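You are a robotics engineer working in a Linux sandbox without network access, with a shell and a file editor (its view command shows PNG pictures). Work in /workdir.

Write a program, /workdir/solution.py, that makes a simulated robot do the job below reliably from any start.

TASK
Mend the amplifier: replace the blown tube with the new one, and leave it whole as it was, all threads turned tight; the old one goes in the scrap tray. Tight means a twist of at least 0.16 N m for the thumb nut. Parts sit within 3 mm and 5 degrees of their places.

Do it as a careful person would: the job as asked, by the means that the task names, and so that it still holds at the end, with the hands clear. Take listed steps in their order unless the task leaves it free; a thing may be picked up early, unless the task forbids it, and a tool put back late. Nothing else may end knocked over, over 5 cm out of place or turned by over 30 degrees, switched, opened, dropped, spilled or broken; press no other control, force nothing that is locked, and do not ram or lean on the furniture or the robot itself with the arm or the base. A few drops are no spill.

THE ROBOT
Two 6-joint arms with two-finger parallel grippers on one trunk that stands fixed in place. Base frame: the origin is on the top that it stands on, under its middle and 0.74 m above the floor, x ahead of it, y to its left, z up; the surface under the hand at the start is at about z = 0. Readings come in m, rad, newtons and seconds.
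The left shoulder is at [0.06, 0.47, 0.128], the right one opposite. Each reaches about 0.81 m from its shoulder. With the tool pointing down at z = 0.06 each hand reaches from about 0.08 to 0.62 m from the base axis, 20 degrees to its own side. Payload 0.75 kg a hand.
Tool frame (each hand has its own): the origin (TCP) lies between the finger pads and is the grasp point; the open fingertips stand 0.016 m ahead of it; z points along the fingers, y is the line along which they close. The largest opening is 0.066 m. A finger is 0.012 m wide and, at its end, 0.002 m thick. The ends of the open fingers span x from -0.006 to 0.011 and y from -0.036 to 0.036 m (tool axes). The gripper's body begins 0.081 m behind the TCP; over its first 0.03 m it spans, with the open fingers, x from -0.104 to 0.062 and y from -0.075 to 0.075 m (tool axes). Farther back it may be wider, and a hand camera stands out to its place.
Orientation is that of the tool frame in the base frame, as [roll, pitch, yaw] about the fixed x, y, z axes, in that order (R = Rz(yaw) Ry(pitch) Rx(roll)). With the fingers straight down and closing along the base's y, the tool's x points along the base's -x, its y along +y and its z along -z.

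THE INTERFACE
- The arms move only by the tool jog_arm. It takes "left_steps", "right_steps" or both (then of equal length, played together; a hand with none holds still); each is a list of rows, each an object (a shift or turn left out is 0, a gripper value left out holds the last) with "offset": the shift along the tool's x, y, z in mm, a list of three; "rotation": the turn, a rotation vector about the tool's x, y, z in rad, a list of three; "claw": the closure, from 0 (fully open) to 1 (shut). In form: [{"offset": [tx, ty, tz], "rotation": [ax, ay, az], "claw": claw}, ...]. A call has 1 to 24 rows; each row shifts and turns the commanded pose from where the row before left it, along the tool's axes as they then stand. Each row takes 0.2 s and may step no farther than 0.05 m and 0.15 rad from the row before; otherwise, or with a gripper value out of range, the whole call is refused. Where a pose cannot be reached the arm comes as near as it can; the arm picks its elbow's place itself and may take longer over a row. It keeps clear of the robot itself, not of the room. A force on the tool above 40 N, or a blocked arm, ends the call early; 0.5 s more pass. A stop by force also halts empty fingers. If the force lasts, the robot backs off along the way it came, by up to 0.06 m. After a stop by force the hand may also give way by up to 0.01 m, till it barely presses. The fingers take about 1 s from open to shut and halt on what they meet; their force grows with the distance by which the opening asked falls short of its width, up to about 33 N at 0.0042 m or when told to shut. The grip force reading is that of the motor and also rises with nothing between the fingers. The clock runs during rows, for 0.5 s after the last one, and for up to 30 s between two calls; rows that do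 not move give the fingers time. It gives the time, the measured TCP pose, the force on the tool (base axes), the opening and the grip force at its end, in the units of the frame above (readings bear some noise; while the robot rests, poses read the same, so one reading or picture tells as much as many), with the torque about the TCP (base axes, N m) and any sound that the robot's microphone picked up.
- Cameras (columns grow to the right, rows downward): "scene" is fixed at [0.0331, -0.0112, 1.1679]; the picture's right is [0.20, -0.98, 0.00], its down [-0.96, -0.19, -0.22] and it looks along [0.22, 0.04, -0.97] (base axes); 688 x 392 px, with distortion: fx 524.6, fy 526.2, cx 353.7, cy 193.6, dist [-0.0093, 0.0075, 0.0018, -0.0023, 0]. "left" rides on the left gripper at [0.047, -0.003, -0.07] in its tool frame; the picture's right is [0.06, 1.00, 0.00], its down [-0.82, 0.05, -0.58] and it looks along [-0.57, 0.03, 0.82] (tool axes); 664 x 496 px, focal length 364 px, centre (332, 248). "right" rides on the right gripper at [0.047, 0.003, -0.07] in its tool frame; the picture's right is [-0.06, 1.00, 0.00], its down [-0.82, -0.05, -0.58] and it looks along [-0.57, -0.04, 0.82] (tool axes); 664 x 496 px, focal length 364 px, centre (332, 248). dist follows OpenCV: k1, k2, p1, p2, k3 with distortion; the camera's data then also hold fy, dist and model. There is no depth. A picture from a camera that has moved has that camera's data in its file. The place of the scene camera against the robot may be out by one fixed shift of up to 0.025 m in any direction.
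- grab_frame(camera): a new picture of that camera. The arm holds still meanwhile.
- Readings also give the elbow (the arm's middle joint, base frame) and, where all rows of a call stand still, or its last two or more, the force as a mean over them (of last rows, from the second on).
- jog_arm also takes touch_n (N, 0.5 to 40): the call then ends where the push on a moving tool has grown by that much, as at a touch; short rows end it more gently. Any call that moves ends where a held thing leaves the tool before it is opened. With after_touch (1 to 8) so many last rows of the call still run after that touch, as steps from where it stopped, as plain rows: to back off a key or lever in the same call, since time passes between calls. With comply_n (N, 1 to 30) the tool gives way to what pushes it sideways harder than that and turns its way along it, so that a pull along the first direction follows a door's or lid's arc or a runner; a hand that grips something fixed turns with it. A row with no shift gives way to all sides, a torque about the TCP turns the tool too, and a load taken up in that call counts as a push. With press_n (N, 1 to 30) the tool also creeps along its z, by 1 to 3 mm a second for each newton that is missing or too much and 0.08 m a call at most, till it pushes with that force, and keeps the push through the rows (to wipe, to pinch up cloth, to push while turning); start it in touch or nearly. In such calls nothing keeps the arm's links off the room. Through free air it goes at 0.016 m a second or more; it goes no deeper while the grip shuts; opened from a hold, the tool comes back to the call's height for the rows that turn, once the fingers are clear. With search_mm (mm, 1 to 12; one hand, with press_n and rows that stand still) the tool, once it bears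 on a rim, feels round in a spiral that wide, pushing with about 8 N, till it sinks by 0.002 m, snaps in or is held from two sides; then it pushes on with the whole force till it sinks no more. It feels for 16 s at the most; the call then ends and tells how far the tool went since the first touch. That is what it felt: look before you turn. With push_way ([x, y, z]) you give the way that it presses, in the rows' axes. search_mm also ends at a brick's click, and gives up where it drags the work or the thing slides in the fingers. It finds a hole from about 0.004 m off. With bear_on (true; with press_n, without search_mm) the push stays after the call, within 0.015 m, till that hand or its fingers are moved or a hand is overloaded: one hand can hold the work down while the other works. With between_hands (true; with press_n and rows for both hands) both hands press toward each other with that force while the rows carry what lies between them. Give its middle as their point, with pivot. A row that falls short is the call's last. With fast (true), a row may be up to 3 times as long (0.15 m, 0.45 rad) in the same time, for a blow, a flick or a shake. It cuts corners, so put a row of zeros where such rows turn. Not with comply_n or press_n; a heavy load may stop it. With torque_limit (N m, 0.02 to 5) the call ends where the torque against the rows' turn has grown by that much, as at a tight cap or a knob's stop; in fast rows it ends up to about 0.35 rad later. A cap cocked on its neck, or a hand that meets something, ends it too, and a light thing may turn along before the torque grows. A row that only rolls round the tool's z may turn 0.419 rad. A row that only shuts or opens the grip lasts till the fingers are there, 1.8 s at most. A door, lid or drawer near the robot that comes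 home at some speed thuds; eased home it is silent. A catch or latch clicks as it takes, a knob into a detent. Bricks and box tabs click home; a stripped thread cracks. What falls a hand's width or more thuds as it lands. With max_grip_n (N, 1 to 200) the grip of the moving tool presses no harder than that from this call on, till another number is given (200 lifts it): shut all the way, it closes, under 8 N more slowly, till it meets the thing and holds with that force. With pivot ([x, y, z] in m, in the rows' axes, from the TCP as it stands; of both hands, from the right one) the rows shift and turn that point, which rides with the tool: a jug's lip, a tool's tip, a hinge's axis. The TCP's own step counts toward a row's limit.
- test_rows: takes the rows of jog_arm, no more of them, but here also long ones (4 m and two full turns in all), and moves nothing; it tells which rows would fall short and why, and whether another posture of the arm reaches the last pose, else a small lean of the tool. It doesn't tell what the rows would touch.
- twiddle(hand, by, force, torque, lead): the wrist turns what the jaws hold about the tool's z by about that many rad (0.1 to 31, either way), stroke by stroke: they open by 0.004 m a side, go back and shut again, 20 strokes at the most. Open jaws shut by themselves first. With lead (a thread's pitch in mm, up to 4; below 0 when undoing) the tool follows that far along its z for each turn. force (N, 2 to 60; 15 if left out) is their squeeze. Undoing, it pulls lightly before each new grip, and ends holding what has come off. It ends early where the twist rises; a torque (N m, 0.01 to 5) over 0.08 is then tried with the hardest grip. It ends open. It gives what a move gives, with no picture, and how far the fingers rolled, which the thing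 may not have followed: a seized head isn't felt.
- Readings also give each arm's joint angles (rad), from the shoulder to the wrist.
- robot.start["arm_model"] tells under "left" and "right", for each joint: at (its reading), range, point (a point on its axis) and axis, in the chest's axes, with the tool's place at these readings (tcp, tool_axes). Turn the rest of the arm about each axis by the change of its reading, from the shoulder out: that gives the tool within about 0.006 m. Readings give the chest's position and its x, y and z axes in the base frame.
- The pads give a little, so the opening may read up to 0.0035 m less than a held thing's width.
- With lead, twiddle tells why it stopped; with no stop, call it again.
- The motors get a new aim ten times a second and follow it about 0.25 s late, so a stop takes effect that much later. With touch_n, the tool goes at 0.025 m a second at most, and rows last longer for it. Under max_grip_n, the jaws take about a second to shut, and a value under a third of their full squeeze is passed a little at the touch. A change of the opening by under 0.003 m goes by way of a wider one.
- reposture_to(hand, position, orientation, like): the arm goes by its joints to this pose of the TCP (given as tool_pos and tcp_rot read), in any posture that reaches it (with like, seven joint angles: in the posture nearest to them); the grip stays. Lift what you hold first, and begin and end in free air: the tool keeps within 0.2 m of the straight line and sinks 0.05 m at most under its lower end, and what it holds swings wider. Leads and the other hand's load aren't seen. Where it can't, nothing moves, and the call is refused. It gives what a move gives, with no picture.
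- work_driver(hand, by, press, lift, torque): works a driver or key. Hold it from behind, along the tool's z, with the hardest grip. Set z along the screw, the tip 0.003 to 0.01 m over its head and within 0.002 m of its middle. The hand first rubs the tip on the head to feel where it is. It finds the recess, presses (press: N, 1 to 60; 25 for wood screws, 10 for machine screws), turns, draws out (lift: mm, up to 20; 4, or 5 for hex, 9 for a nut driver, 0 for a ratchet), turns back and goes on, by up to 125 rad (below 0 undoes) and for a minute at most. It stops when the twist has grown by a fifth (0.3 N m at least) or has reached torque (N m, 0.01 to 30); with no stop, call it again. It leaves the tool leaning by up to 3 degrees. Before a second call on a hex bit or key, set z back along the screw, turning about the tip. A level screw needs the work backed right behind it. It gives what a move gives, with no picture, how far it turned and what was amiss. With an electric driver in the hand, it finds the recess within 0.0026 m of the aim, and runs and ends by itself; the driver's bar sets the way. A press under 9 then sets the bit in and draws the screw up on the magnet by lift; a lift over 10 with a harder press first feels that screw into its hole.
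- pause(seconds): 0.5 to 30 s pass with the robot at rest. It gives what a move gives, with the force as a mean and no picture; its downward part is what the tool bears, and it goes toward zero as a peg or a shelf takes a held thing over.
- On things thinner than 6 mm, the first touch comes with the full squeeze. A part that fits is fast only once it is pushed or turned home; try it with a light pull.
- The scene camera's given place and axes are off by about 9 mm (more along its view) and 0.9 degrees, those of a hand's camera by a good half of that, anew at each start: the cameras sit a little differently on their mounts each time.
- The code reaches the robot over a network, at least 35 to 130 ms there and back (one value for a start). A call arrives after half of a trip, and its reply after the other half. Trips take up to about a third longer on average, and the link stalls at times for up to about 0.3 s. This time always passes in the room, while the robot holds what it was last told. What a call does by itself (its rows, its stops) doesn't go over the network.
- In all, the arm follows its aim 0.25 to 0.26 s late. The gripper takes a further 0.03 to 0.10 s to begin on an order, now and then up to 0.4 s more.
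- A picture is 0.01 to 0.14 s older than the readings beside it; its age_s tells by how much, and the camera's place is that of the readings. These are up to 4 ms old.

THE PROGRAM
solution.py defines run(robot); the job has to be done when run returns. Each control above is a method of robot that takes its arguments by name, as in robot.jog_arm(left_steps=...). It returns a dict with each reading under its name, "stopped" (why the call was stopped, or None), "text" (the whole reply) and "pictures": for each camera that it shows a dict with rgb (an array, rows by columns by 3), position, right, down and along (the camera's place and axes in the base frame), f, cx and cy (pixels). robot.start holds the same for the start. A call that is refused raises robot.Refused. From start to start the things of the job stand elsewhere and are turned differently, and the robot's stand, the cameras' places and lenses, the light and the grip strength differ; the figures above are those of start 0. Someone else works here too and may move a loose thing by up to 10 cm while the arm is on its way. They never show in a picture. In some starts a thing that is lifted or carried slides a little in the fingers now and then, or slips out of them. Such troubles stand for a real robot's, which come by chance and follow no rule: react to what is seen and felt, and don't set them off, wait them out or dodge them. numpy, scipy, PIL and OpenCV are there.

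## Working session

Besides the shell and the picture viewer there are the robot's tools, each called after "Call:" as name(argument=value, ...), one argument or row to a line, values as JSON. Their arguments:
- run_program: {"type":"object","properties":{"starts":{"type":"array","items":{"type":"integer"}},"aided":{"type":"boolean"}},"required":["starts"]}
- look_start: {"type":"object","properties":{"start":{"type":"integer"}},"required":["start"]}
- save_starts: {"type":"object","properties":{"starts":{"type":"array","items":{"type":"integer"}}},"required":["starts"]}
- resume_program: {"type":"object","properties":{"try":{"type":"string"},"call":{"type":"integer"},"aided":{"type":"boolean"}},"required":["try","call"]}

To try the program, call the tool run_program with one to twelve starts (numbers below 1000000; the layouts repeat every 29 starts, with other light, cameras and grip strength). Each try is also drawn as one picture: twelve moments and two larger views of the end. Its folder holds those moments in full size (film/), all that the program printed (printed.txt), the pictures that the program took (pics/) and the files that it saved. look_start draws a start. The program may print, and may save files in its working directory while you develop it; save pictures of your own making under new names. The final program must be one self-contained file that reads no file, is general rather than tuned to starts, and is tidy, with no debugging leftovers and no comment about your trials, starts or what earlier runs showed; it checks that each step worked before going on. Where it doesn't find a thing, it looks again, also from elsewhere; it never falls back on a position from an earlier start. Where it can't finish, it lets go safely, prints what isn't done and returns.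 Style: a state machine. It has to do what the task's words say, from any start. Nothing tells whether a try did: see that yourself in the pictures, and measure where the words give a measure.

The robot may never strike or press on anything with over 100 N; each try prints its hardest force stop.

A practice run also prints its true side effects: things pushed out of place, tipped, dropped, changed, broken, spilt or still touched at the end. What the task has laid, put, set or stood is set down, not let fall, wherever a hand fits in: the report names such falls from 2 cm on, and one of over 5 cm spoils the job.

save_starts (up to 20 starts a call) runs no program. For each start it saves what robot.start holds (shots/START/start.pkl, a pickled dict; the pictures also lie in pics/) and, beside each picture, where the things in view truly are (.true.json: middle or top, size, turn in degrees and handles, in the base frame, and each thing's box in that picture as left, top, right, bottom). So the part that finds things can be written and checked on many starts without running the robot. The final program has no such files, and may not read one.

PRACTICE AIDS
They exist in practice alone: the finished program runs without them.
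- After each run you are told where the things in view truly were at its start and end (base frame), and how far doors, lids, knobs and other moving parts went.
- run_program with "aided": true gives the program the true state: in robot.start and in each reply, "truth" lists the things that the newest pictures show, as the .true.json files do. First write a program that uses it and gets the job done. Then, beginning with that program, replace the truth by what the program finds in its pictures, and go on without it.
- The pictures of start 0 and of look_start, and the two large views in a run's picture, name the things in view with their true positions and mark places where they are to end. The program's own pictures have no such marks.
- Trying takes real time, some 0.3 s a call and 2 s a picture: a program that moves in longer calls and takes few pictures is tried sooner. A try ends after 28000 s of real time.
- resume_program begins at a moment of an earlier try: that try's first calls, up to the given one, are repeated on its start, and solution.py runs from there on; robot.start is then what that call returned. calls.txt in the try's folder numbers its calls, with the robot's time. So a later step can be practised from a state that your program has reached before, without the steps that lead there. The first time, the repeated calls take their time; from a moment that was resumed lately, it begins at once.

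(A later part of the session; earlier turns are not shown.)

```bash
cd /workdir && cat src/80_job*
```

```text
# ---------------------------------------------------------------- the job

class Job:
    """The state machine.  Each state is a method that returns the next one."""

    MOST_VISITS, MOST_TROUBLES = 14, 25
    TIGHT_TWIST = 0.26      # N m; 0.16 is asked
    STRAY = 0.12            # how far a loose thing may have been moved

    def __init__(self, robot):
        self.robot, self.bench = robot, Bench(robot)
        self.pilot = Pilot(self.bench)
        self.state, self.thing, self.surveyed = self.survey, None, False
        self.visits, self.setbacks = collections.Counter(), collections.Counter()
        self.troubles = []

    def step(self):
        self.visits[self.task] += 1
        try:
            if self.state != self.choose and self.tries >= self.MOST_VISITS:
                self.troubles.append(f'the step {self.state.__name__} keeps failing')
                self.state = self.give_up
            self.state = self.state()
        except (Trouble, self.robot.Refused) as trouble:
            self.troubles.append(str(trouble))
            self.setbacks[self.task] += 1
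            if self.thing:
                self.thing.mishaps += 1
            self.state = self.recover if len(self.troubles) < self.MOST_TROUBLES else self.give_up

    @property
    def task(self):
        return self.state.__name__, self.thing

    @property
    def tries(self):
        """How often this state has run for this thing before."""
        return self.visits[self.task] - 1

    def select(self, plans, complaint):
        """The first plan, or a later one if this state has met trouble with this thing before."""
        chosen = list(itertools.islice(plans, 1 + 2 * (self.setbacks[self.task] % 4)))
        if not chosen:
            raise Trouble(complaint)
        return chosen[-1]

    # ---- what to do next

    def pending(self):
        """What is left to do, in order, as (thing, what it needs)."""
        bench = self.bench
        work = []
        if not bench.new.seated:
            work = [(thing, 'taking off') for thing in (*bench.nuts, bench.cage) if not thing.parked]
            # A fallen nut that no hand could get at waits till the cage is off.
            work.sort(key=lambda job: not job[0].seated and self.setbacks['pick', job[0]] > 0)
        if bench.tray.local is None or not bench.tray.holds(bench.old):
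            work.append((bench.old, 'scrapping'))
        for thing in (bench.new, bench.cage, *bench.nuts[::-1]):
            if thing.holder or not thing.done:
                work.append((thing, 'fitting'))
        return work

    def choose(self):
        bench = self.bench
        if not self.surveyed:
            return self.survey
        self.thing = next((thing for thing in bench.things if thing.local is None), None)
        if self.thing:
            return self.find
        work = self.pending()
        if not work:
            return self.finish
        self.thing, need = next((job for job in work if job[0].holder), work[0])
        thing = self.thing
        if thing.holder:
            if thing.mishaps > 2:
                return self.set_aside
            if need == 'scrapping':
                return self.hand_over if next(self.tray_plans(), None) is None else self.scrap
            if need == 'fitting' and self.can_fit(thing.holder, inv(thing.local)):
                return {Nut: self.start_nut, Tube: self.plug_in, Cage: self.fit_cage}[type(thing)]
            return self.hand_over if thing is bench.new and not lengthwise(thing.local) else self.set_aside
        if not thing.sure:
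            return self.find
        if thing in bench.nuts and thing.seated:
            if need == 'taking off':
                return self.undo_nut if thing.to_undo > 0.11 else self.lift_nut
            return self.wind_nut if thing.to_wind > 0.11 else self.tighten_nut
        return self.pick

    def can_fit(self, arm, grasp):
        """Whether this arm, with this grasp, can put the thing in its place."""
        thing = self.thing
        seat = thing.seat_for(grasp)
        if arm is not thing.arm or seat is None:
            return False
        return arm.leeway(raised(self.bench.amplifier @ seat @ grasp, thing.ENTRY)) > -0.03

    # ---- looking

    def sight(self):
        """Seek the amplifier with the free hands' cameras, from high over the bench."""
        free = [arm for arm in self.bench.arms[::-1] if not arm.held]
        for share, arm in itertools.product((1.0, 0.6, 0.2), free):
            y = share * arm.shoulder[1]
            self.pilot.go(arm, hand_pose((0.22, y, 0.33), -np.sign(y) * math.pi / 2))
            if self.bench.look(arm, seek=True).exact:
                return
        raise Trouble('the amplifier is not in sight')

    def survey(self):
        """Find the amplifier, calibrate both arms on it and note the tray and the new tube."""
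        bench, views = self.bench, []
        bench.sighted = False
        if self.tries or not bench.overview(seek=True).exact:
            self.sight()
        for arm, side in ((bench.right, -1), (bench.left, 1)):
            arm.see_fingers(arm.view_of(self.robot.grab_frame(camera=arm.side)['pictures'][arm.side]))
            for heading in (0, 1.6, 3.0):
                place = apply(bench.amplifier, (0.04, 0.03 + 0.07 * side, 0.27))
                self.pilot.go(arm, hand_pose(place, -side * heading, -0.25))
                views.append(bench.look(arm))
            if sum(view.exact for view in views[-3:]) < 2:
                raise Trouble(f'the {arm.side} camera does not find the amplifier')
        self.pilot.stow(bench.left)
        views = [view for view in (*views, bench.overview()) if view.exact]
        for thing in (bench.tray, bench.new):
            bench.locate(thing, views, math.inf)
        for nut in bench.nuts:
            if norm(nut.arm.outward(nut.pose)) > norm(bench.other(nut.arm).outward(nut.pose)) + 0.15:
                nut.leave_to(bench.other(nut.arm))
        self.surveyed = True
        return self.choose

    def sweep(self, thing):
        """Pictures that may show a thing: the scene camera's, then the hands' from place to place."""
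        bench = self.bench
        for arm in bench.arms:
            self.pilot.stow(arm)
        last = bench.amplifier[:3, 3] if thing.local is None else thing.centre
        yield bench.overview()
        for point in sorted(table_grid((0, 0.5), (-0.4, 0.45), 0.16).reshape(-1, 3), key=lambda p: norm(p - last)):
            view = self.pilot.look_at(point + UP * (bench.floor(point) + 0.02), target=thing, distance=0.33)
            if view:
                yield view

    def inspect(self, thing):
        """Look at a thing from near by and from several sides, till its pose is sure."""
        views, headings = [], []

        def dislike(heading):
            return sum(3 * ramp(abs(wrap(heading - used)), 2.0, 0) for used in headings)

        for _ in range(5):
            view = self.pilot.look_at(thing.centre, target=thing, distance=thing.SIGHT, dislike=dislike)
            if not view:
                break
            headings.append(bearing(view.pose[:3, 2]))
            if self.bench.locate(thing, views[-1:] + [view], 0.02 if views else self.STRAY):
                views.append(view)
            if len(headings) > len(views) + 1 or len(views) > 1 and (thing is not self.bench.new or thing.marked):
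                break
        return len(views) > 1

    def find(self):
        thing = self.thing
        thing.sure = thing.local is not None and self.inspect(thing) or any(
            self.bench.locate(thing, [view], math.inf) and self.inspect(thing) for view in self.sweep(thing))
        if not thing.sure:
            raise Trouble(f'the {thing.name} is nowhere to be seen')
        return self.choose

    # ---- carrying

    def grasp_plans(self):
        """Arms and grasps that get at the thing; those that serve to fit it come first."""
        thing, arms, options = self.thing, self.bench.arms, []
        for arm, (cost, grasp) in itertools.product(arms, thing.grasps(thing.pose)):
            turning = norm(turn_of(inv(arm.pose) @ thing.pose @ grasp))
            detour = (arm is thing.arm) == (thing is self.bench.new and crosswise(grasp))
            options.append((cost + 0.3 * turning + 10 * (not self.can_fit(arm, grasp)) + 2 * detour, arm, grasp))
        rooms = {arm: self.bench.clearance(arm, thing, thing.gape, beside=[]) for arm in arms}
        least = Pilot.SNUG / (1 + min(thing.mishaps, 2))
        for _, arm, grasp in sorted(options, key=lambda option: option[0]):
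            if self.pilot.allows(arm, thing.pose @ grasp, rooms[arm], least):
                yield arm, grasp

    def pick(self):
        bench, thing = self.bench, self.thing
        if thing.mishaps and not thing.seated and not self.inspect(thing):
            return self.find
        arm, grasp = self.select(self.grasp_plans(), f'no hand can get at the {thing.name}')
        planned = thing.pose @ grasp
        top = apply(thing.pose, thing.points)[:, 2].max()
        arm.open(thing.gape)
        self.pilot.go(arm, drawn_up(planned, top + 0.04 - planned[2, 3]))
        thing.sure = bench.locate(thing, [bench.look(arm)], self.STRAY * (not thing.seated))
        change = pose_step(inv(planned) @ thing.pose @ grasp)
        if not thing.sure or norm(change[3:]) > 8 * MM or norm(change[:3]) > 12 * DEG:
            thing.sure &= norm(change[3:]) < 15 * MM
            return self.choose
        pose = thing.pose @ grasp
        arm.settle(arm.leaned(drawn_up(pose, top + 0.02 - pose[2, 3])), 2 * MM, tries=2)
        arm.settle(pose, 1 * MM, tries=3)
        if norm(arm.miss(pose)) > 5 * MM:
            raise Trouble(f'the hand does not get down to the {thing.name}')
        arm.grip()
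        if abs(arm.width - thing.WIDTH) > 4 * MM:
            thing.sure = False
            raise Trouble(f'the fingers did not get the {thing.name}')
        lift = 0.11 if thing is bench.cage and bench.floor(thing.centre) else 0.028
        thing.hand_to(arm)
        arm.lag.doubt(0.008)
        arm.move(arm.leaned(drawn_up(pose, 0.018)), 4 * MM, free=False)
        arm.move(arm.leaned(drawn_up(pose, lift)), 0.012)
        self.gauge()
        return self.choose

    def gauge(self, watcher=None):
        """Measure how the thing sits in the hand, if need be with the other hand's camera too."""
        views = [self.bench.look(arm) for arm in (self.thing.holder, watcher) if arm]
        if not self.bench.gauge(self.thing, views):
            raise Trouble(f'the {self.thing.name} cannot be made out in the hand')

    def watch(self, point):
        """The free hand, its camera set on a point of the amplifier from the front left; or None."""
        amplifier = self.bench.amplifier
        view = self.pilot.look_at(apply(amplifier, point), target=self.thing,
                                  dislike=lambda heading: 2 * abs(wrap(heading - bearing(amplifier[:, 0]) + 0.8)))
        return view and self.bench.other(self.thing.holder)

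    def hand_for(self, goal):
        """The hand's pose that holds the thing at a pose in the amplifier's frame."""
        return self.bench.amplifier @ goal @ inv(self.thing.local)

    def steady(self, goal, within, watcher=None):
        """Hold the thing at a pose in the amplifier's frame, correcting by sight."""
        thing, arm = self.thing, self.thing.holder
        for _ in range(4):
            arm.settle(self.hand_for(goal), 0.8 * within, thing.local[:3, 3])
            self.gauge(watcher)
            leaning = norm(turn_between(thing.pose[:3, 2], (self.bench.amplifier @ goal)[:3, 2]))
            if thing.offset(goal)[0] < within and leaning < 2 * DEG:
                break

    def let_go(self, height):
        """Open, withdraw and see where the thing has come to rest."""
        thing, arm = self.thing, self.thing.holder
        arm.open(thing.OPENING)
        arm.rise(height, 0.012)
        thing.sure = self.bench.locate(thing, [self.bench.look(arm)])

    def spot_plans(self):
        """Free places, in the amplifier's frame, at which the thing's own arm can take it better later."""
        bench, thing, arm = self.bench, self.thing, self.thing.holder
        room, later = (bench.clearance(hand, thing, thing.OPENING, beside=[]) for hand in (arm, thing.arm))
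        held = inv(thing.local)
        rest = thing.rest_for(held)
        if crosswise(held):
            grasps = [grasp for _, grasp in thing.grasps(rest) if thing.rest_for(grasp)[2, 2] > rest[2, 2] + 0.5]
        else:
            grasps = [grasp for cost, grasp in thing.grasps(np.eye(4)) if cost < 0.5 and self.can_fit(thing.arm, grasp)]

        def suits(pose):
            return self.pilot.allows(arm, raised(pose, 3 * MM) @ held, room) and (
                not grasps or any(self.pilot.allows(thing.arm, pose @ grasp, later) for grasp in grasps))

        for spot in bench.spots(thing):
            poses = [spun(spot, yaw) @ rest for yaw in circle(1 if thing is bench.cage else 24)]
            poses.sort(key=lambda pose: norm(arm.inverse(pose @ held) - arm.joints))
            yield from (inv(bench.amplifier) @ pose for pose in itertools.islice(filter(suits, poses), 1))

    def set_aside(self):
        """Stand the held thing on a free spot."""
        thing, arm = self.thing, self.thing.holder
        self.bench.overview()
        spot = self.select(self.spot_plans(), f'there is no free place for the {thing.name}')
        self.pilot.go(arm, self.hand_for(raised(spot, 0.03)))
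        if self.bench.gauge(thing, [self.bench.look(arm)]) and thing.mishaps < 5:
            self.steady(raised(spot, 7 * MM), 2.5 * MM)
            arm.lower(self.hand_for(raised(spot, 7 * MM)), 0.022)
        else:
            arm.lower(arm.pose, arm.pose[2, 3] - spot[2, 3])
        self.let_go(0.05)
        thing.parked = thing.sure and thing.upright
        if thing is self.bench.new:
            thing.sure &= thing.marked
        return self.choose

    # ---- tubes

    def meeting_plans(self):
        """Poses of the holding hand, high over the bench, and grasps by which the other can take the tube."""
        bench, tube, giver = self.bench, self.thing, self.thing.holder
        taker, room = bench.other(giver), bench.clearance(giver, tube, tube.OPENING, tube, beside=[])

        def way_out(pose):
            return [backed(pose, distance) for distance in (0, 0.035, 0.07)]

        def reaches(arm, pose):
            return all(arm.leeway(step) > 0.15 for step in way_out(pose))

        options = []
        for x, y, z, way, lean, spin in itertools.product(
                (0.16, 0.22, 0.28), (-0.06, 0, 0.06), (0.2, 0.27), (-0.5, 0, 0.5), (0.55, 0.8, 1.05), circle(12)):
            axis = level(bearing(taker.shoulder - giver.shoulder) + way + math.pi / 2)
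            pose = spun(frame(turn(axis * lean * (1 if crosswise(tube.local) else -1)), (x, y, z)), spin) @ inv(tube.local)
            if reaches(giver, pose):
                options.append((3 * z + pose[2, 2] + abs(way) / 2 + abs(lean - 0.8) + abs(x - 0.22) + abs(y), pose))
        options.sort(key=lambda option: option[0])
        for grasp in tube.second_grasps():
            poses = (pose for _, pose in options if reaches(taker, pose @ tube.local @ grasp)
                     and min(map(room, way_out(pose))) > Pilot.AMPLE)
            for pose in itertools.islice(poses, 0, 15, 5):
                near = bench.clearance(taker, tube, tube.OPENING, beside=giver.solids(pose))
                if min(map(near, way_out(pose @ tube.local @ grasp))) > 0.012:
                    yield pose, grasp

    def hand_over(self):
        """Pass the tube to the other hand, which takes it by its other end."""
        bench, tube, giver = self.bench, self.thing, self.thing.holder
        taker = bench.other(giver)
        if not tube.marked:
            tube.local = spun(tube.local, bearing((inv(tube.local) @ giver.mount())[:3, 3]))
        pose, grasp = self.select(self.meeting_plans(), f'the hands cannot pass the {tube.name}')
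        self.pilot.go(giver, pose)
        self.gauge()
        taker.open(tube.OPENING)
        self.pilot.travel(taker, backed(tube.pose @ grasp, 0.07))
        for distance in (0.048, 0):
            if not bench.gauge(tube, [bench.look(taker, at_other_hand=True)], sideways=4):
                raise Trouble(f'the {taker.side} camera does not find the {tube.name}')
            taker.settle(backed(tube.pose @ grasp, distance), 1.5 * MM, tries=2)
        taker.grip()
        leaving = giver if abs(taker.width - tube.WIDTH) < 4 * MM else taker
        tube.hand_to(bench.other(leaving))
        leaving.open(tube.OPENING)
        leaving.move(backed(leaving.pose, 0.06), 0.012)
        self.gauge()
        return self.choose

    def tray_plans(self):
        """Poses, in the amplifier's frame, in which the held tube lies nearly flat in the tray."""
        bench, tube, arm = self.bench, self.thing, self.thing.holder
        room, held = bench.clearance(arm, tube, tube.OPENING, tube, beside=[]), inv(tube.local)
        options = []
        for heading, slope, spin in itertools.product(circle(24), range(0, 46, 3), (0, math.pi)):
            pose = spun(flat_pose(0, 0, heading) @ frame(turn([0, (slope - 90) * DEG, 0])), spin - heading_of(held))
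            pose = shifted(pose, -apply(pose, tube.middle))
            pose = raised(pose, TRAY_FLOOR - apply(pose, tube.points)[:, 2].min())
            options += [(slope / 10 + abs(math.sin(heading)) + abs(ahead) / 30 + spin / 10,
                         bench.tray.pose @ shifted(pose, level(heading) * ahead * MM)) for ahead in (0, 10, 20, -10)]
        for _, pose in sorted(options, key=lambda option: option[0]):
            if self.pilot.allows(arm, pose @ held, room):
                yield inv(bench.amplifier) @ pose

    def scrap(self):
        """Lay the blown tube in the tray, while the other hand's camera watches."""
        bench, tube, arm = self.bench, self.thing, self.thing.holder
        scene, complaint = bench.overview(), 'the hand cannot get into the scrap tray'
        for thing in (bench.tray, bench.new):
            bench.locate(thing, [scene], self.STRAY)
        place, planned = self.select(self.tray_plans(), complaint), bench.tray.centre
        self.pilot.go(arm, self.hand_for(raised(place, 0.06)))
        view = self.pilot.look_at(planned, target=bench.tray, distance=Tray.SIGHT) or bench.look(arm)
        if not bench.locate(bench.tray, [view], self.STRAY) and view.share(corners(bench.tray.obstacle())) > 0.5:
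            bench.tray.local = None
            raise Trouble('the scrap tray is not in sight')
        if norm(bench.tray.centre - planned) > 0.015:
            return self.choose
        self.gauge()
        pose = self.hand_for(raised(self.select(self.tray_plans(), complaint), 7 * MM))
        arm.settle(pose, 3 * MM, tries=2)
        arm.lower(pose, 0.022)
        arm.open(arm.width + 8 * MM)
        arm.rise(0.09)
        self.pilot.stow(bench.other(arm))
        self.pilot.stow(arm)
        lying = turn_between(tube.pose[:3, 2], tube.pose[:3, 2] * [1, 1, 0])
        tube.pose = swung(tube.pose, lying, apply(tube.pose, UP * 0.012))
        tube.sure = bench.locate(tube, [bench.overview()], 0.05)
        return self.choose

    def plug_in(self):
        """Press the new tube into its socket, red stripe to red mark.  The other hand watches later tries."""
        tube, arm = self.thing, self.thing.holder
        if not tube.near_seat(0.012, 0.05):
            self.pilot.go(arm, self.hand_for(raised(tube.seat, 0.045)))
            tube.marked = False
            self.gauge()
            if not self.can_fit(arm, inv(tube.local)):
                return self.choose
        over = raised(shifted(tube.seat, self.grope()), tube.ENTRY)
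        watcher = self.watch((-0.02, 0, DECK + 0.04)) if self.tries > 1 else None
        self.steady(over, 0.8 * MM, watcher)
        arm.sounds = ''
        arm.lower(self.hand_for(over), tube.ENTRY + 0.008)
        if self.tries and not tube.near_seat(4 * MM, 8 * MM):
            arm.press(12, search_mm=3)
            self.gauge(watcher)
        for force in (12, 18):
            if tube.near_seat(4 * MM, 8 * MM) and 'snap' not in arm.sounds:
                arm.press(force)
        self.gauge(watcher)
        if tube.seated:
            self.let_go(0.045)
        else:
            arm.move(raised(arm.pose, 0.012), 4 * MM, free=False)
        return self.choose

    # ---- cage

    def fit_cage(self):
        """Lower the cage over the tubes till the studs come through its flange."""
        cage, arm = self.thing, self.thing.holder
        if not cage.near_seat(0.012, 0.12):
            self.pilot.go(arm, self.hand_for(raised(cage.seat, 0.11)))
        watcher = self.watch((-0.02, 0.1, DECK + 0.02))
        if cage.offset(cage.seat)[1] > 0.06:
            self.steady(raised(cage.seat, 0.1), 3 * MM, watcher)
        over = raised(shifted(cage.seat, self.grope()), cage.ENTRY)
        self.steady(over, 1 * MM, watcher)
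        arm.lower(self.hand_for(over), cage.ENTRY + 0.01)
        self.gauge(watcher)
        if cage.seated:
            self.let_go(0.05)
        else:
            arm.move(self.hand_for(over), 4 * MM, free=False)
        return self.choose

    def grope(self):
        """A small shift that differs from try to try."""
        return level(2.4 * self.tries) * 0.7 * MM * math.sqrt(max(self.tries - 1, 0))

    # ---- thumb nuts

    def straddle(self, deeper=0.0):
        """Put the open fingers round the nut on its stud, leaning away from the cage."""
        bench, nut, arm = self.bench, self.thing, self.thing.arm
        grasps = (nut.grasp(nut.heading, tilt) for tilt in range(nut.tilt, 30))
        grasp = next((grasp for grasp in grasps if self.can_fit(arm, grasp)), None)
        if grasp is None:
            raise Trouble(f'the {nut.name} is out of reach')

        def pose():
            return frame((bench.amplifier @ nut.seat)[:3, :3], nut.pose[:3, 3]) @ grasp

        if norm(arm.miss(pose())) > 0.015:
            arm.open(nut.OPENING)
            self.pilot.go(arm, raised(pose(), 0.03))
        nut.sure = bench.locate(nut, [bench.look(arm)])
        if not nut.seated:
            raise Trouble(f'the {nut.name} is not on its stud')
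        gap = nut.offset(nut.seat)[1]
        seen = THREAD_TURNS - gap / THREAD_PITCH
        nut.turns = np.clip(nut.turns, seen - 2, seen + 2)
        arm.settle(raised(pose(), -np.clip(gap, 0, deeper)), 1 * MM, tries=3)
        return arm

    def spin(self, turns, squeeze):
        """Turn the nut on or back by this much, in six strokes at most; stop if the hand creeps off it."""
        nut, arm, way = self.thing, self.thing.arm, np.sign(turns)
        goal, roll = nut.turns + turns, 0.0
        for _ in range(6):
            angle = np.clip((goal - nut.turns) * math.tau, -2 * nut.swing, 2 * nut.swing)
            arm.stroke(way * nut.swing - angle - roll, angle, squeeze)
            roll, made = way * nut.swing, angle / math.tau * (arm.width > nut.WIDTH / 2)
            nut.turns, nut.pose = nut.turns + made, raised(nut.pose, -made * THREAD_PITCH)
            if abs(goal - nut.turns) < 0.1 or not made or arm.pose[2, 3] - nut.pose[2, 3] > 26.5 * MM:
                break
        arm.play([arm.opening(nut.OPENING)] + arm.roll_rows(-roll))

    def undo_nut(self):
        """Break the nut loose and turn it back, but not off the end of its thread."""
        nut = self.thing
        self.straddle()
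        if nut.tight:
            nut.tight = False
            self.spin(-3 / 8, HARD)
        else:
            self.spin(-nut.to_undo, LIGHT)
        return self.choose

    def lift_nut(self):
        """A last, short stroke and a light pull: the nut comes along, or needs more."""
        nut, arm = self.thing, self.straddle()
        arm.stroke(nut.swing, -nut.swing, FIRM)
        arm.grip()
        start = arm.pose
        nut.hand_to(arm)
        for height in (4 * MM, 8 * MM, 12 * MM):
            arm.move(raised(start, height), 4 * MM, free=False)
            if arm.miss(raised(start, height))[2] > (4.5 * MM if arm.force[2] < -6 else 7 * MM):
                break
        if self.bench.gauge(nut, [self.bench.look(arm)]) and not nut.near_seat(8 * MM, 0.01):
            nut.turns = 0
            arm.rise(0.015)
        else:
            arm.move(start, 4 * MM, free=False)
            arm.open(nut.OPENING)
        return self.choose

    def start_nut(self):
        """Set the held nut on its stud and turn it into the thread."""
        nut, arm = self.thing, self.thing.holder
        seat = nut.seat_for(inv(nut.local))
        if not nut.near_seat(0.012, 0.04):
            self.pilot.go(arm, self.hand_for(raised(seat, 0.03)))
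            self.gauge()
        over = raised(shifted(seat, self.grope()), nut.ENTRY)
        self.steady(over, 0.9 * MM)
        arm.lower(self.hand_for(over), 0.02)
        self.gauge()
        if nut.near_seat(2.5 * MM, 7.8 * MM):
            nut.hand_to(None)
            nut.turns = nut.swing / math.tau
            arm.play([dict(claw=1.0)] + arm.roll_rows(nut.swing), max_grip_n=LIGHT)
            arm.open(nut.OPENING)
            arm.play(arm.roll_rows(-nut.swing))
        else:
            arm.move(self.hand_for(over), 4 * MM, free=False)
        return self.choose

    def wind_nut(self):
        """Turn the nut down to a little short of the flange."""
        self.straddle(deeper=1 * MM)
        self.spin(self.thing.to_wind, LIGHT)
        return self.choose

    def tighten_nut(self):
        """Turn on in small steps with a hard grip till the twist is well over what is asked."""
        nut, arm = self.thing, self.straddle()
        arm.stroke(-nut.swing, 0, HARD)
        twists, turned = [0.0, 0.0], 0.0
        while turned < 2 * nut.swing and min(twists[-2:]) < self.TIGHT_TWIST:
            angle = 0.1 if twists[-1] < 0.1 else 0.03
            arm.play(arm.roll_rows(angle) + [{}] * 2)
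            twists.append(arm.twist)
            turned += angle
        arm.open(nut.OPENING)
        arm.play(arm.roll_rows(nut.swing - turned))
        arm.rise(0.03, 0.01)
        nut.sure = self.bench.locate(nut, [self.bench.look(arm)])
        nut.tight = sorted(twists)[-2] > 0.85 * self.TIGHT_TWIST and nut.near_seat(3 * MM, 2.5 * MM)
        return self.choose

    # ---- endings

    def withdraw(self, arm):
        """Lift a hand out of whatever it is in, letting go of all but a thing that it carries."""
        if not arm.held or arm.held.seated:
            arm.open(max(arm.width, min(arm.width + 0.012, 0.04)))
        if arm.pose[2, 3] < 0.22:
            arm.rise(0.04, 0.008)

    def recover(self):
        """Free the hands and make sure that the amplifier is where it is taken to be."""
        bench = self.bench
        for arm in bench.arms:
            self.withdraw(arm)
        if self.surveyed:
            bench.calibration.set_amplifier(bench.amplifier, 2 * MM)
            if not (bench.overview(seek=True).exact or any(bench.look(arm).exact for arm in bench.arms)):
                self.sight()
        return self.choose

    def finish(self):
        for arm in self.bench.arms:
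            self.pilot.stow(arm)
        print('The amplifier is mended and the blown tube is in the scrap tray.')

    def give_up(self):
        """Put down what is held, clear the hands and tell what is not done."""
        for arm in self.bench.arms:
            try:
                if arm.held:
                    arm.lower(arm.pose, arm.pose[2, 3])
                    arm.open(arm.held.OPENING)
                self.withdraw(arm)
                self.pilot.stow(arm)
            except (Trouble, self.robot.Refused) as trouble:
                print(f'The {arm.side} hand could not be cleared: {trouble}.')
        print(f'Stopped because {self.troubles[-1]}.')
        for thing, need in self.pending():
            print(f'Not done: {need} the {thing.name}.')


def run(robot):
    job = Job(robot)
    while job.state:
        job.step()
```

```bash
cd /workdir && time tools/mock2 -r -o | grep -E '!!|LIMIT|Error|Stopped'; tail -3 /tmp/m1 | cut -c1-300
```

```text
11 >r[180, -220, 121] t0 h90 >r[374, 5, 49] t57 h0 <r[80, -95, 66] t0 h167 calls 250 13s (5, 'scrap')
12 >r[15, -190, 120] t0 h60 >r[274, 105, 49] t57 h0 <l[8, 151, 66] t0 h172 >l[83, 109, 66] t0 h-165 <r[83, 109, 66] t0 h-165 calls 227 16s (5, 'scrap')
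13 >r[45, -190, 121] t0 h90 >r[225, 60, 49] t57 h-15 <l[121, 187, 66] t0 h-7 >l[132, -80, 124] t0 h-0 <r[132, -80, 124] t0 h0 calls 230 23s (8, 'scrap')
real	3m21.308s
user	6m9.955s
sys	0m3.159s
```

```bash
cd /workdir && cat src/50_things.py src/70_moves.py
```

```text
# ---------------------------------------------------------------- loose things

def tipped(angles, count):
    return [turn(level(way) * angle * DEG) for angle in angles for way in circle(count)]


def tilt_of(grasp):
    return math.atan2(-grasp[2, 0], -grasp[2, 2])


def heading_of(grasp):
    return wrap(bearing(grasp[:3, 1]) - math.pi / 2)


def crosswise(grasp):
    return grasp[2, 2] > -0.5


def lengthwise(grasp):
    return grasp[2, 2] < -math.cos(10 * DEG)


class Thing:
    """A loose thing.  Its pose is kept in the frame of the hand that holds it, else of the amplifier."""

    COLOUR, LEAST_SCORE, SIGHT, REACH = 'grey', 0.5, 0.19, 0.53
    RESTS = [np.eye(3)]     # the turns in which it is sought
    TILTS = (0,)            # degrees at which it rests on a flat surface

    def __init__(self, name, solids, arm, seat=None, seated=True):
        self.name, self.solids, self.arm, self.seat = name, solids, arm, seat
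        self.points = filling(solids)
        self.middle = (self.points.min(0) + self.points.max(0)) / 2
        self.local, self.sure = (seat, True) if seated else (None, False)
        self.holder, self.parked = None, False
        self.mishaps = 0    # since it last changed hands

    @property
    def parent(self):
        return self.holder.pose if self.holder else self.arm.calibration.amplifier

    @property
    def pose(self):
        return self.parent @ self.local

    @pose.setter
    def pose(self, pose):
        self.local = inv(self.parent) @ pose

    @property
    def centre(self):
        return apply(self.pose, self.middle)

    @property
    def upright(self):
        return self.pose[2, 2] > math.cos(10 * DEG)

    @property
    def gape(self):
        """How wide the fingers open for it: a fallen thing may lie in a narrow place."""
        return self.OPENING if self.upright else min(self.OPENING, 38 * MM)

    def hand_to(self, arm):
        pose = self.pose
        if self.holder:
            self.holder.held = None
        self.holder, self.pose, self.mishaps = arm, pose, 0
        if arm:
            arm.held, self.local = self, self.centred()

    def centred(self):
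        """Its pose in the hand, with its axis midway between the fingers."""
        axis, foot = self.local[:3, 2:].T
        return frame(turn(turn_between(axis, axis * [1, 0, 1])) @ self.local[:3, :3], foot * [1, 0, 1])

    def offset(self, goal):
        """How far the foot is beside, and how far above, a pose in the amplifier's frame."""
        foot = self.points[self.points[:, 2] < 1 * MM]
        gaps = apply(self.pose, foot) - apply(self.arm.calibration.amplifier @ goal, foot)
        return norm(gaps.mean(0)[:2]), gaps[:, 2].max()

    def near_seat(self, beside, above):
        return self.sure and self.upright and all(np.less(self.offset(self.seat), (beside, above)))

    def obstacle(self):
        return placed(self.solids, self.pose)

    def seat_for(self, grasp):
        """Its place in the amplifier if it can be fitted with this grasp, else None."""
        return self.seat

    def rest_for(self, grasp):
        """How it is put down with this grasp: upright if the hand can tilt so far, else by quarter turns."""
        tilt = tilt_of(grasp)
        left = tilt - np.sign(tilt) * math.pi / 2 * ((abs(tilt) + 30 * DEG) // (math.pi / 2))
        rotation = turn(level(heading_of(grasp) + math.pi / 2) * (tilt - np.clip(left, -43 * DEG, 52 * DEG)))
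        return frame(rotation, -UP * (self.points @ rotation[2]).min())

    def settled(self, pose):
        """The pose with the tilt of a flat rest, and on the table if near it; None if it leans on something."""
        lean = turn_between(UP, pose[:3, 2])
        change = min((tilt * DEG - math.acos(np.clip(pose[2, 2], -1, 1)) for tilt in self.TILTS), key=abs)
        pose = swung(pose, unit(lean) * change, apply(pose, self.middle))
        gap = apply(pose, self.points)[:, 2].min()
        return raised(pose, -gap * (gap < 8 * MM)) if abs(change) < 10 * DEG else None

    def twins(self, pose):
        """Poses that are easily mistaken for this one."""
        return []

    def resembles(self, view, pose):
        """Whether the colours inside the outline suit."""
        return True

    def study(self, views, moved):
        """Read from the pictures what its outline does not tell."""

    @staticmethod
    def headings(pose, steepest):
        """Headings, in a round thing's frame, with the slopes at which the fingers would close."""
        first = bearing(pose[2]) if abs(pose[2, 2]) < math.cos(5 * DEG) else 0.0
        slopes = [(heading, abs(pose[2, :3] @ level(heading + math.pi / 2))) for heading in first + circle(24)]
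        return [(heading, slope) for heading, slope in slopes if slope < steepest]

    def grasps(self, pose):
        """Its holds with their costs, each raised till the fingertips clear what it lies on."""
        tips, floor, back = corners(finger_solids(self.gape)), apply(pose, self.points)[:, 2].min(), inv(pose)
        found = []
        for cost, hold in self.holds(pose):
            lift = max(floor + 3 * MM - apply(pose @ hold, tips)[:, 2].min(), 0)
            if lift < 9 * MM:
                found.append((cost, back @ drawn_up(pose @ hold, lift)))
        return found


class Nut(Thing):
    COLOUR, LEAST_SCORE, WIDTH, OPENING, ROOM, ENTRY = 'brass', 0.55, 23 * MM, 34 * MM, 7 * MM, 16 * MM
    RESTS, TILTS = [np.eye(3)] + tipped((47, 90), 12) + tipped((180,), 1), (0, 47, 90, 180)
    HAND_TILTS = (15, 21, 0, -20, 35, 48, -42, 70, -70, 90, -90, 115, -115, 138, -132, 160, -160, 180)
    REACH = 0.57
    turns, tight = THREAD_TURNS, True
    heading, tilt, swing = 0.0, 15, math.pi / 2     # how the hand stands on it, and rolls to either side

    @property
    def seated(self):
        return self.near_seat(3.5 * MM, 9 * MM)

    @property
    def done(self):
        return self.tight

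    @property
    def to_undo(self):
        """The turns that are left before the last, short stroke that frees it."""
        return self.turns + 1 / 8 - self.swing / math.tau

    @property
    def to_wind(self):
        """The turns that are left before it may meet the flange."""
        return THREAD_TURNS - 1 / 4 - self.turns

    def leave_to(self, arm):
        """Let the arm from across the cage turn it, in shorter strokes."""
        seat = arm.calibration.amplifier @ self.seat
        side = np.sign(arm.outward(seat) @ seat[:3, 1])
        self.arm, self.heading, self.tilt, self.swing = arm, side * math.pi / 4, 21, math.pi / 4

    @staticmethod
    def grasp(heading, tilt):
        """Near upright the nut lies on the wrist's axis, to be turned; else in the middle of the pads."""
        return hand_pose((0, 0, 11.5 * MM), heading, tilt * DEG) @ frame(None, (-4.5 * MM * (abs(tilt) > 30), 0, -11 * MM))

    def holds(self, pose):
        for (heading, _), tilt in itertools.product(self.headings(pose, 0.1), self.HAND_TILTS):
            yield abs(tilt - self.tilt) / 20, self.grasp(heading, tilt)

    def seat_for(self, grasp):
        suits = self.tilt - 9 < tilt_of(grasp) / DEG < 30
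        return spun(self.seat, self.heading - heading_of(grasp)) if suits else None


class Tube(Thing):
    LEAST_SCORE, WIDTH, OPENING, ROOM, ENTRY = 0.48, 29.5 * MM, 46 * MM, 35 * MM, 16 * MM
    RESTS, TILTS = [np.eye(3)] + tipped((30,), 12) + tipped((92,), 24), (0, 92)
    WHITENESS = (0, 0.28)   # of the dome
    marked = True           # whether the stripe's side is known

    @property
    def seated(self):
        return self.near_seat(4 * MM, 5 * MM)

    @property
    def done(self):
        return self.seated and self.marked and abs(split(self.local)[1]) < 3.5 * DEG

    @staticmethod
    def by_glass(heading, tilt=0):
        return hand_pose((0, 0, 60 * MM), heading, tilt * DEG) @ frame(None, (-2 * MM, 0, -6 * MM))

    @staticmethod
    def across(heading, tilt, height=21):
        return hand_pose((0, 0, height * MM), heading, tilt * DEG) @ frame(None, (-4 * MM, 0, -5 * MM))

    def holds(self, pose):
        """The best hold is along the glass, with the camera on the stripe's side; the next is across the base."""
        for heading, slope in self.headings(pose, 0.55):
            awkward = 20 * max(slope - 0.1, 0)
            yield awkward + 1.5 * abs(wrap(heading)), self.by_glass(heading)
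            for tilt in (18, -18, 30, -30, 45, -45):
                yield awkward + 9 + abs(tilt) / 40, self.by_glass(heading, tilt)
            for sign, tilt, height in itertools.product((1, -1), (90, 80, 105, 120), (21, 42, 62)):
                yield awkward + height / 3.5 + abs(tilt - 90) / 30, self.across(heading, sign * tilt, height)

    def second_grasps(self):
        """Grasps on the end that the holding hand leaves free, the best first."""
        if crosswise(inv(self.local)):
            return [self.by_glass(heading) for heading in sorted(circle(18), key=abs)]
        return [self.across(heading, tilt) for heading in sorted(circle(8), key=abs) for tilt in (-90, 90)]

    def seat_for(self, grasp):
        suits = self.marked and lengthwise(grasp) and abs(heading_of(grasp)) < 50 * DEG and grasp[2, 3] < 80 * MM
        return self.seat if suits else None

    def twins(self, pose):
        return [swung(pose, UP * math.pi, apply(pose, self.middle))] if abs(pose[2, 2]) < 0.2 else []

    def resembles(self, view, pose):
        dome = view.cover([self.solids[-1].moved(pose)], 0) > view.hidden
        return dome.sum() < 50 or self.WHITENESS[0] <= view.maps['white'][dome].mean() <= self.WHITENESS[1]

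    def study(self, views, moved):
        """Turn the pose about its axis so that the red stripe is where the pictures show it."""
        self.marked &= not moved
        angles = circle(180)
        normals = -np.array([level(a) for a in angles])
        points = normals[:, None] * 15.8 * MM + UP * np.array([18, 21, 24])[:, None] * MM
        for view in views:
            eye = apply(inv(self.pose), view.pose[:3, 3])
            pixels = view.project(apply(self.pose, points))
            sight = eye - points[:, 1]
            facing = ((unit(sight[:, :2]) * normals[:, :2]).sum(1) > 0.3) & ((unit(sight) * normals).sum(1) > 0.08)
            r, g, _ = np.moveaxis(sample(view.image, pixels).mean(1) + 10, 1, 0)
            red = np.log(r / g)
            ridge = (red - np.maximum(np.roll(red, 7), np.roll(red, -7))) * (facing & view.shows(pixels).all(1))
            if ridge.max() > 0.18 and norm(eye) < 0.35:
                weights = (ridge - ridge.max() / 2).clip(0) * (abs(wrap(angles - angles[ridge.argmax()])) < 0.2)
                self.pose, self.marked = spun(self.pose, bearing(-weights @ normals)), True


class BlownTube(Tube):
    WHITENESS = (0.18, 1)


class Cage(Thing):
    COLOUR, WIDTH, OPENING, ROOM, ENTRY = 'dark', 6.3 * MM, 36 * MM, 45 * MM, 16 * MM
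    RESTS, SIGHT = [turn(UP * yaw / 2) for yaw in circle(18)], 0.3

    @property
    def seated(self):
        return self.near_seat(3.5 * MM, 3.5 * MM)

    done = seated

    def offset(self, goal):
        holes = np.array([(0, STUD_Y, 0), (0, -STUD_Y, 0)])
        gaps = apply(self.pose, holes) - apply(self.arm.calibration.amplifier @ goal, holes)
        return norm(gaps[:, :2], axis=1).max(), gaps[:, 2].max()

    def holds(self, pose):
        yield 0, hand_pose((0, 0, 120.5 * MM), math.pi / 2)


class Tray(Thing):
    COLOUR = 'yellow'
    RESTS, SIGHT = Cage.RESTS, 0.26

    def obstacle(self):
        return placed(TRAY_WALLS, self.pose)

    def study(self, views, moved):
        self.pose = flat_pose(*self.pose[:2, 3], bearing(self.pose[:, 0]))

    def holds(self, thing):
        return thing.sure and not thing.holder and all(abs(apply(inv(self.pose), thing.centre)) < (0.055, 0.035, 0.052))


# ---------------------------------------------------------------- ways

class Pilot:
    """Takes the hands about the bench without touching anything."""

    SNUG, AMPLE = 8 * MM, 22 * MM

    def __init__(self, bench):
        self.bench = bench

    def allows(self, arm, pose, room, least=SNUG):
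        """Whether the hand can come down to this pose."""
        return (min(arm.leeway(pose), arm.leeway(drawn_up(pose, 0.015))) > 0.01 and room(pose) > least
                and room(arm.leaned(drawn_up(pose, 0.06))) > least)

    def ways(self, arm, goal, passable):
        """Lists of poses by which to reach the goal: none, then ever higher ones, then any."""
        yield []
        ends, lowest = (arm.pose, goal), max(arm.pose[2, 3], goal[2, 3])
        for reach, height in itertools.product((1.0, 0.33), np.arange(lowest, max(lowest + 0.01, 0.4), 0.025)):
            lifted = [raised(pose, height - pose[2, 3]) for pose in ends]
            drawn_in = [arm.drawn_in(pose, reach) for pose in lifted]
            yield [lifted[0], *drawn_in, lifted[1]]
        shifts = sorted(np.random.default_rng(0).uniform((-0.16, -0.16, 0), 0.16, (120, 3)), key=norm)
        exits = [[shifted(end, shift) for shift in shifts if passable([end, arm.leaned(shifted(end, shift))])]
                 for end in ends]
        yield from itertools.product(*(poses[::1 + len(poses) // 14] for poses in exits))

    def travel(self, arm, goal):
        room = self.bench.clearance(arm, arm.held, load=arm.held)
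        if room(goal) < 0:
            raise Trouble(f'the {arm.side} hand has no room where it should go')
        ends = [(pose[:3, 3], min(room(pose), self.AMPLE) - 3 * MM) for pose in (arm.pose, goal)]

        def clear(pose):
            need = min(self.AMPLE, *(margin + 0.12 * norm(pose[:2, 3] - at[:2]) for at, margin in ends))
            return arm.leeway(pose, arm.PASSABLE) > -0.04 and room(pose) >= need

        def passable(poses):
            joints = [arm.inverse(pose) for pose in poses]
            return all(clear(pose) for a, b in zip(joints, joints[1:]) for pose in arm.between(a, b, 0.02)[1:])

        for way in self.ways(arm, goal, passable):
            poses = [arm.pose, *map(arm.leaned, way), goal]
            if passable(poses):
                for before, pose in zip(poses, poses[1:]):
                    if norm(pose - before) > 1e-3:
                        arm.move(pose, 0.025 if arm.held else 0.04)
                return
        raise Trouble(f'the {arm.side} hand has no free way')

    def stow(self, arm):
        """Bring a hand back in front of its own base."""
        rest = hand_pose((0.22, arm.shoulder[1], 0.28), 0)
        if norm(arm.miss(rest)) > 0.04:
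            self.travel(arm, rest)

    def go(self, arm, pose):
        if not self.bench.other(arm).held:
            self.stow(self.bench.other(arm))
        self.travel(arm, arm.leaned(pose))

    def vantage(self, point, arms, target=None, distance=0.2, dislike=lambda heading: 0):
        """An arm, and a pose from which its camera has a point in plain sight."""
        aim = frame(None, (distance * math.sin(18 * DEG) - 0.047, 0, 0.069 - distance * math.cos(18 * DEG)))
        options = []
        for arm, heading, tilt in itertools.product(arms, circle(18), (-15, 0, 15, 30, 45)):
            pose = hand_pose(point, heading, tilt * DEG) @ aim
            if arm.leeway(pose) > 0.03:
                effort = abs(arm.inverse(pose) - arm.joints) @ [0.5, 0.5, 0.3, 0.1, 0.1, 0.1]
                options.append((effort + abs(tilt - 15) / 30 + dislike(heading), arm, pose))
        busy = [solid for arm in self.bench.arms if arm not in arms for solid in arm.solids()]
        rooms = {arm: self.bench.clearance(arm, beside=busy) for arm in arms}
        solids = self.bench.solids(target) + busy
        for _, arm, pose in sorted(options, key=lambda option: option[0]):
            eye = (pose @ arm.mount())[:3, 3]
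            if not any(s.blocks(eye, point[None], 0.9)[0] for s in solids) and rooms[arm](pose) > self.AMPLE:
                return arm, pose
        return None, None

    def look_at(self, point, **wishes):
        """A picture of a point by an empty hand, or None if neither can get it."""
        arm, pose = self.vantage(point, [arm for arm in self.bench.arms if not arm.held], **wishes)
        if arm is None:
            return None
        self.go(arm, pose)
        if arm.width < 0.055:
            arm.open()
        return self.bench.look(arm)
```

```bash
cd /workdir && cp -r src old/src_v8 && tools/build && cat exp/dev.py | head -80; cat exp/drop.py
```

```text
# ======== dev wrapper
import pickle, time, traceback, sys
LOG=[]; TXT=open('dev.txt','w'); NCALL=[0]
def f1(a,n=1): return '['+' '.join(f'{x:.{n}f}' for x in np.ravel(a))+']'
def say(*a): print(*a,file=TXT,flush=True)
def pstr(T):
    lean=turn_between(-UP,T[:3,2]); return f1(T[:3,3]/MM)+f1(lean[:2]/DEG)+' hd %.1f'%(bearing(-turn(-lean)@T[:3,0])/DEG)
def ostr(T):
    lean=turn_between(UP,T[:3,2]); return f1(T[:3,3]/MM)+f1(lean[:2]/DEG)+' yaw %.1f'%(bearing(turn(-lean)@T[:3,0])/DEG)
class Rec:
    def __init__(s,r): s._r=r; s.start=r.start; s.Refused=r.Refused; s.truth=r.start.get('truth'); LOG.append(('start',{},r.start))
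    def __getattr__(s,n):
        def f(**kw):
            o=getattr(s._r,n)(**kw); NCALL[0]+=1
            LOG.append((n,kw,o))
            if o.get('truth'): s.truth=o['truth']
            s.lastkw=(n,{k:(v if 'steps' not in k else len(v)) for k,v in kw.items()})
            return o
        return f
_note=Arm.note
def note(s,o):
    _note(s,o)
    if not hasattr(s,'aim'): return
    std=('time_s','left_','right_','chest','left joints','right joints','truth','stops so far')
    extra=[l for l in o['text'].split('\n') if not l.startswith(std)]
    n,kw=s.robot.lastkw
    say(f"#{NCALL[0]} t{o['time_s']:.0f} {s.side[0]} {n[:3]}",*[f'{k}={v}' if 'steps' not in k else v for k,v in kw.items()],'|',pstr(s.pose),'F'+f1(s.force,0),'Tz%.2f w%.1f'%(s.torque[2],s.width/MM),*extra)
Arm.note=note
_fit=Fit.__init__; NFIT=[0]
def fit_init(s,views,solids,camera,cov,*a,**kw):
    t=time.time(); _fit(s,views,solids,camera,cov,*a,**kw); NFIT[0]+=1; s.no=NFIT[0]
    who=[f.name for f in traceback.extract_stack()[-5:-1]]
    s.chi=norm(np.linalg.lstsq(s.root,s.x,rcond=1e-6)[0])
    if who[-1]=='update': say(f'#{NCALL[0]}   f{s.no} {who[-3]}/{who[-2]} {s.score:.2f} n{s.count} chi{s.chi:.1f}'); draw(s)
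def draw(s):
    ims=[]
    for v in s.views[-2:]:
        im=np.ascontiguousarray((255*(v.image[...,::-1].clip(0,255)/255)**0.7).astype(np.uint8)); c=s.camera(v,s.x)
        P,N,C=v.outline(c,s.solids,s.others,s.keep)
        cv2.drawContours(im,cv2.findContours(v.hidden.astype(np.uint8),cv2.RETR_LIST,cv2.CHAIN_APPROX_SIMPLE)[0],-1,(120,60,0),1)
        if len(P):
            px=v.pixels(apply(inv(c),P)); off,ok=v.find_edges(px,unit((N@c[:3,:3])[:,:2]),C,3)
            for u,g in zip(px,ok&(abs(off)<1.5)): cv2.circle(im,tuple(np.round(u).astype(int)),1,(255,255,0) if g else (255,0,255),-1)
        ims.append(cv2.copyMakeBorder(im,0,496-im.shape[0],0,0,cv2.BORDER_CONSTANT)[:,:664])
    cv2.imwrite(f'fit{s.no:03d}.jpg',np.hstack(ims),[cv2.IMWRITE_JPEG_QUALITY,85])
Fit.__init__=fit_init
_ft=fit_thing; FITS=[]
def fit_thing(*a,**k):
    f=_ft(*a,**k); FITS.append(f); return f
def versus(b,th):
    t=b.robot.truth; t=t['things'] if isinstance(t,dict) else t or []
    n={'cage':'tube cage'}.get(th.name,th.name.replace('left ','').replace('right ',''))
    for x in t:
        if x['name']=='tube amplifier': AMP0[:]=np.r_[np.subtract(x['centre'][:2],(.034,0)),0]
    c=apply(inv(b.amplifier),th.centre)
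    m=[(norm(x['centre']-AMP0-c),'TRUE-est'+f1((x['centre']-AMP0-c)/MM)+' yaw %.0f tilt %.0f'%(x['yaw']+90,x['tilt'])) for x in t if x['name']==n]
    return min(m)[1] if m else ''
AMP0=np.zeros(3)
def watch(name):
    old=getattr(Bench,name)
    def f(b,th,views,*a,**k):
        FITS.clear(); t=time.time(); before=None if th.local is None else th.local.copy(); CASES.append((NCALL[0],name,th.name,[v.no for v in views],k,dumps(b)))
        r=old(b,th,views,*a,**k)
        fit=(min(FITS,key=lambda f:norm(f.pose[:3,3]-th.pose[:3,3])) if r else max(FITS,key=lambda f:f.score)) if FITS else None
        if fit: draw(fit)
        d=pose_step(inv(before)@th.local) if r and before is not None else np.zeros(6)
        say(f'#{NCALL[0]}   {name} {th.name}:','ok' if r else 'FAIL',fit and f'f{fit.no} {fit.score:.2f}/{fit.merit:.2f} n{fit.count} of{len(FITS)}',ostr(inv(b.amplifier)@th.pose)+' d%.1fmm %.1fdeg'%(norm(d[3:])/MM,norm(d[:3])/DEG)+(' unmarked' if not getattr(th,'marked',1) else '')+' '+versus(b,th) if r else '',f'({time.time()-t:.1f}s)')
        return r
    setattr(Bench,name,f)
CASES=[]; watch('locate'); watch('gauge')
import io,base64,zlib
class _P(pickle.Pickler):
    def persistent_id(s,o):
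        if isinstance(o,Rec): return 'robot'
        if isinstance(o,type) and globals().get(o.__name__) is o and o.__module__==__name__: return o.__name__
        if isinstance(o,View): return 'none'
        if isinstance(o,np.ndarray) and o.shape==GRID.shape: return 'GRID'
        if isinstance(o,list):
            for n in ('NUT','CAGE','TUBE','TRAY'):
def PREP(job):
    rng=np.random.default_rng(int(abs(sum(job.robot.start['pictures']['scene']['position']))*1e4)+SALT); b=job.bench
    plan={}
    for th in rng.permutation([b.cage,b.old,b.new])[:2]: plan[th]=[rng.choice(['pick','set_aside','fit_cage'] if th is b.cage else ['pick','scrap'] if th is b.old else ['pick','plug_in','plug_in']),0]
    for th,p in plan.items(): p[1]=2 if p[0]=='pick' else int(rng.integers(1,3))
    _play=Arm.play
    def play(s,rows,may_stop=False,**o):
        p=plan.get(s.held)
        if p and p[0]==job.state.__name__ and not o and 'offset' in rows[0]:
            p[1]-=1
            if p[1]==0:
                k=int(rng.integers(1,max(2,len(rows)-1))); say('!!! INJECT drop',s.held.name)
                s.robot.jog_arm(**{s.side+'_steps':rows[:min(k,20)]+[s.opening(s.width+0.006),{},{}]}); rows=[dict(claw=1.0),{}]
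                try: _play(s,rows)
                finally: s.lose_aim()
                raise Trouble('injected, but still held')
        _play(s,rows,may_stop,**o)
    Arm.play=play
```

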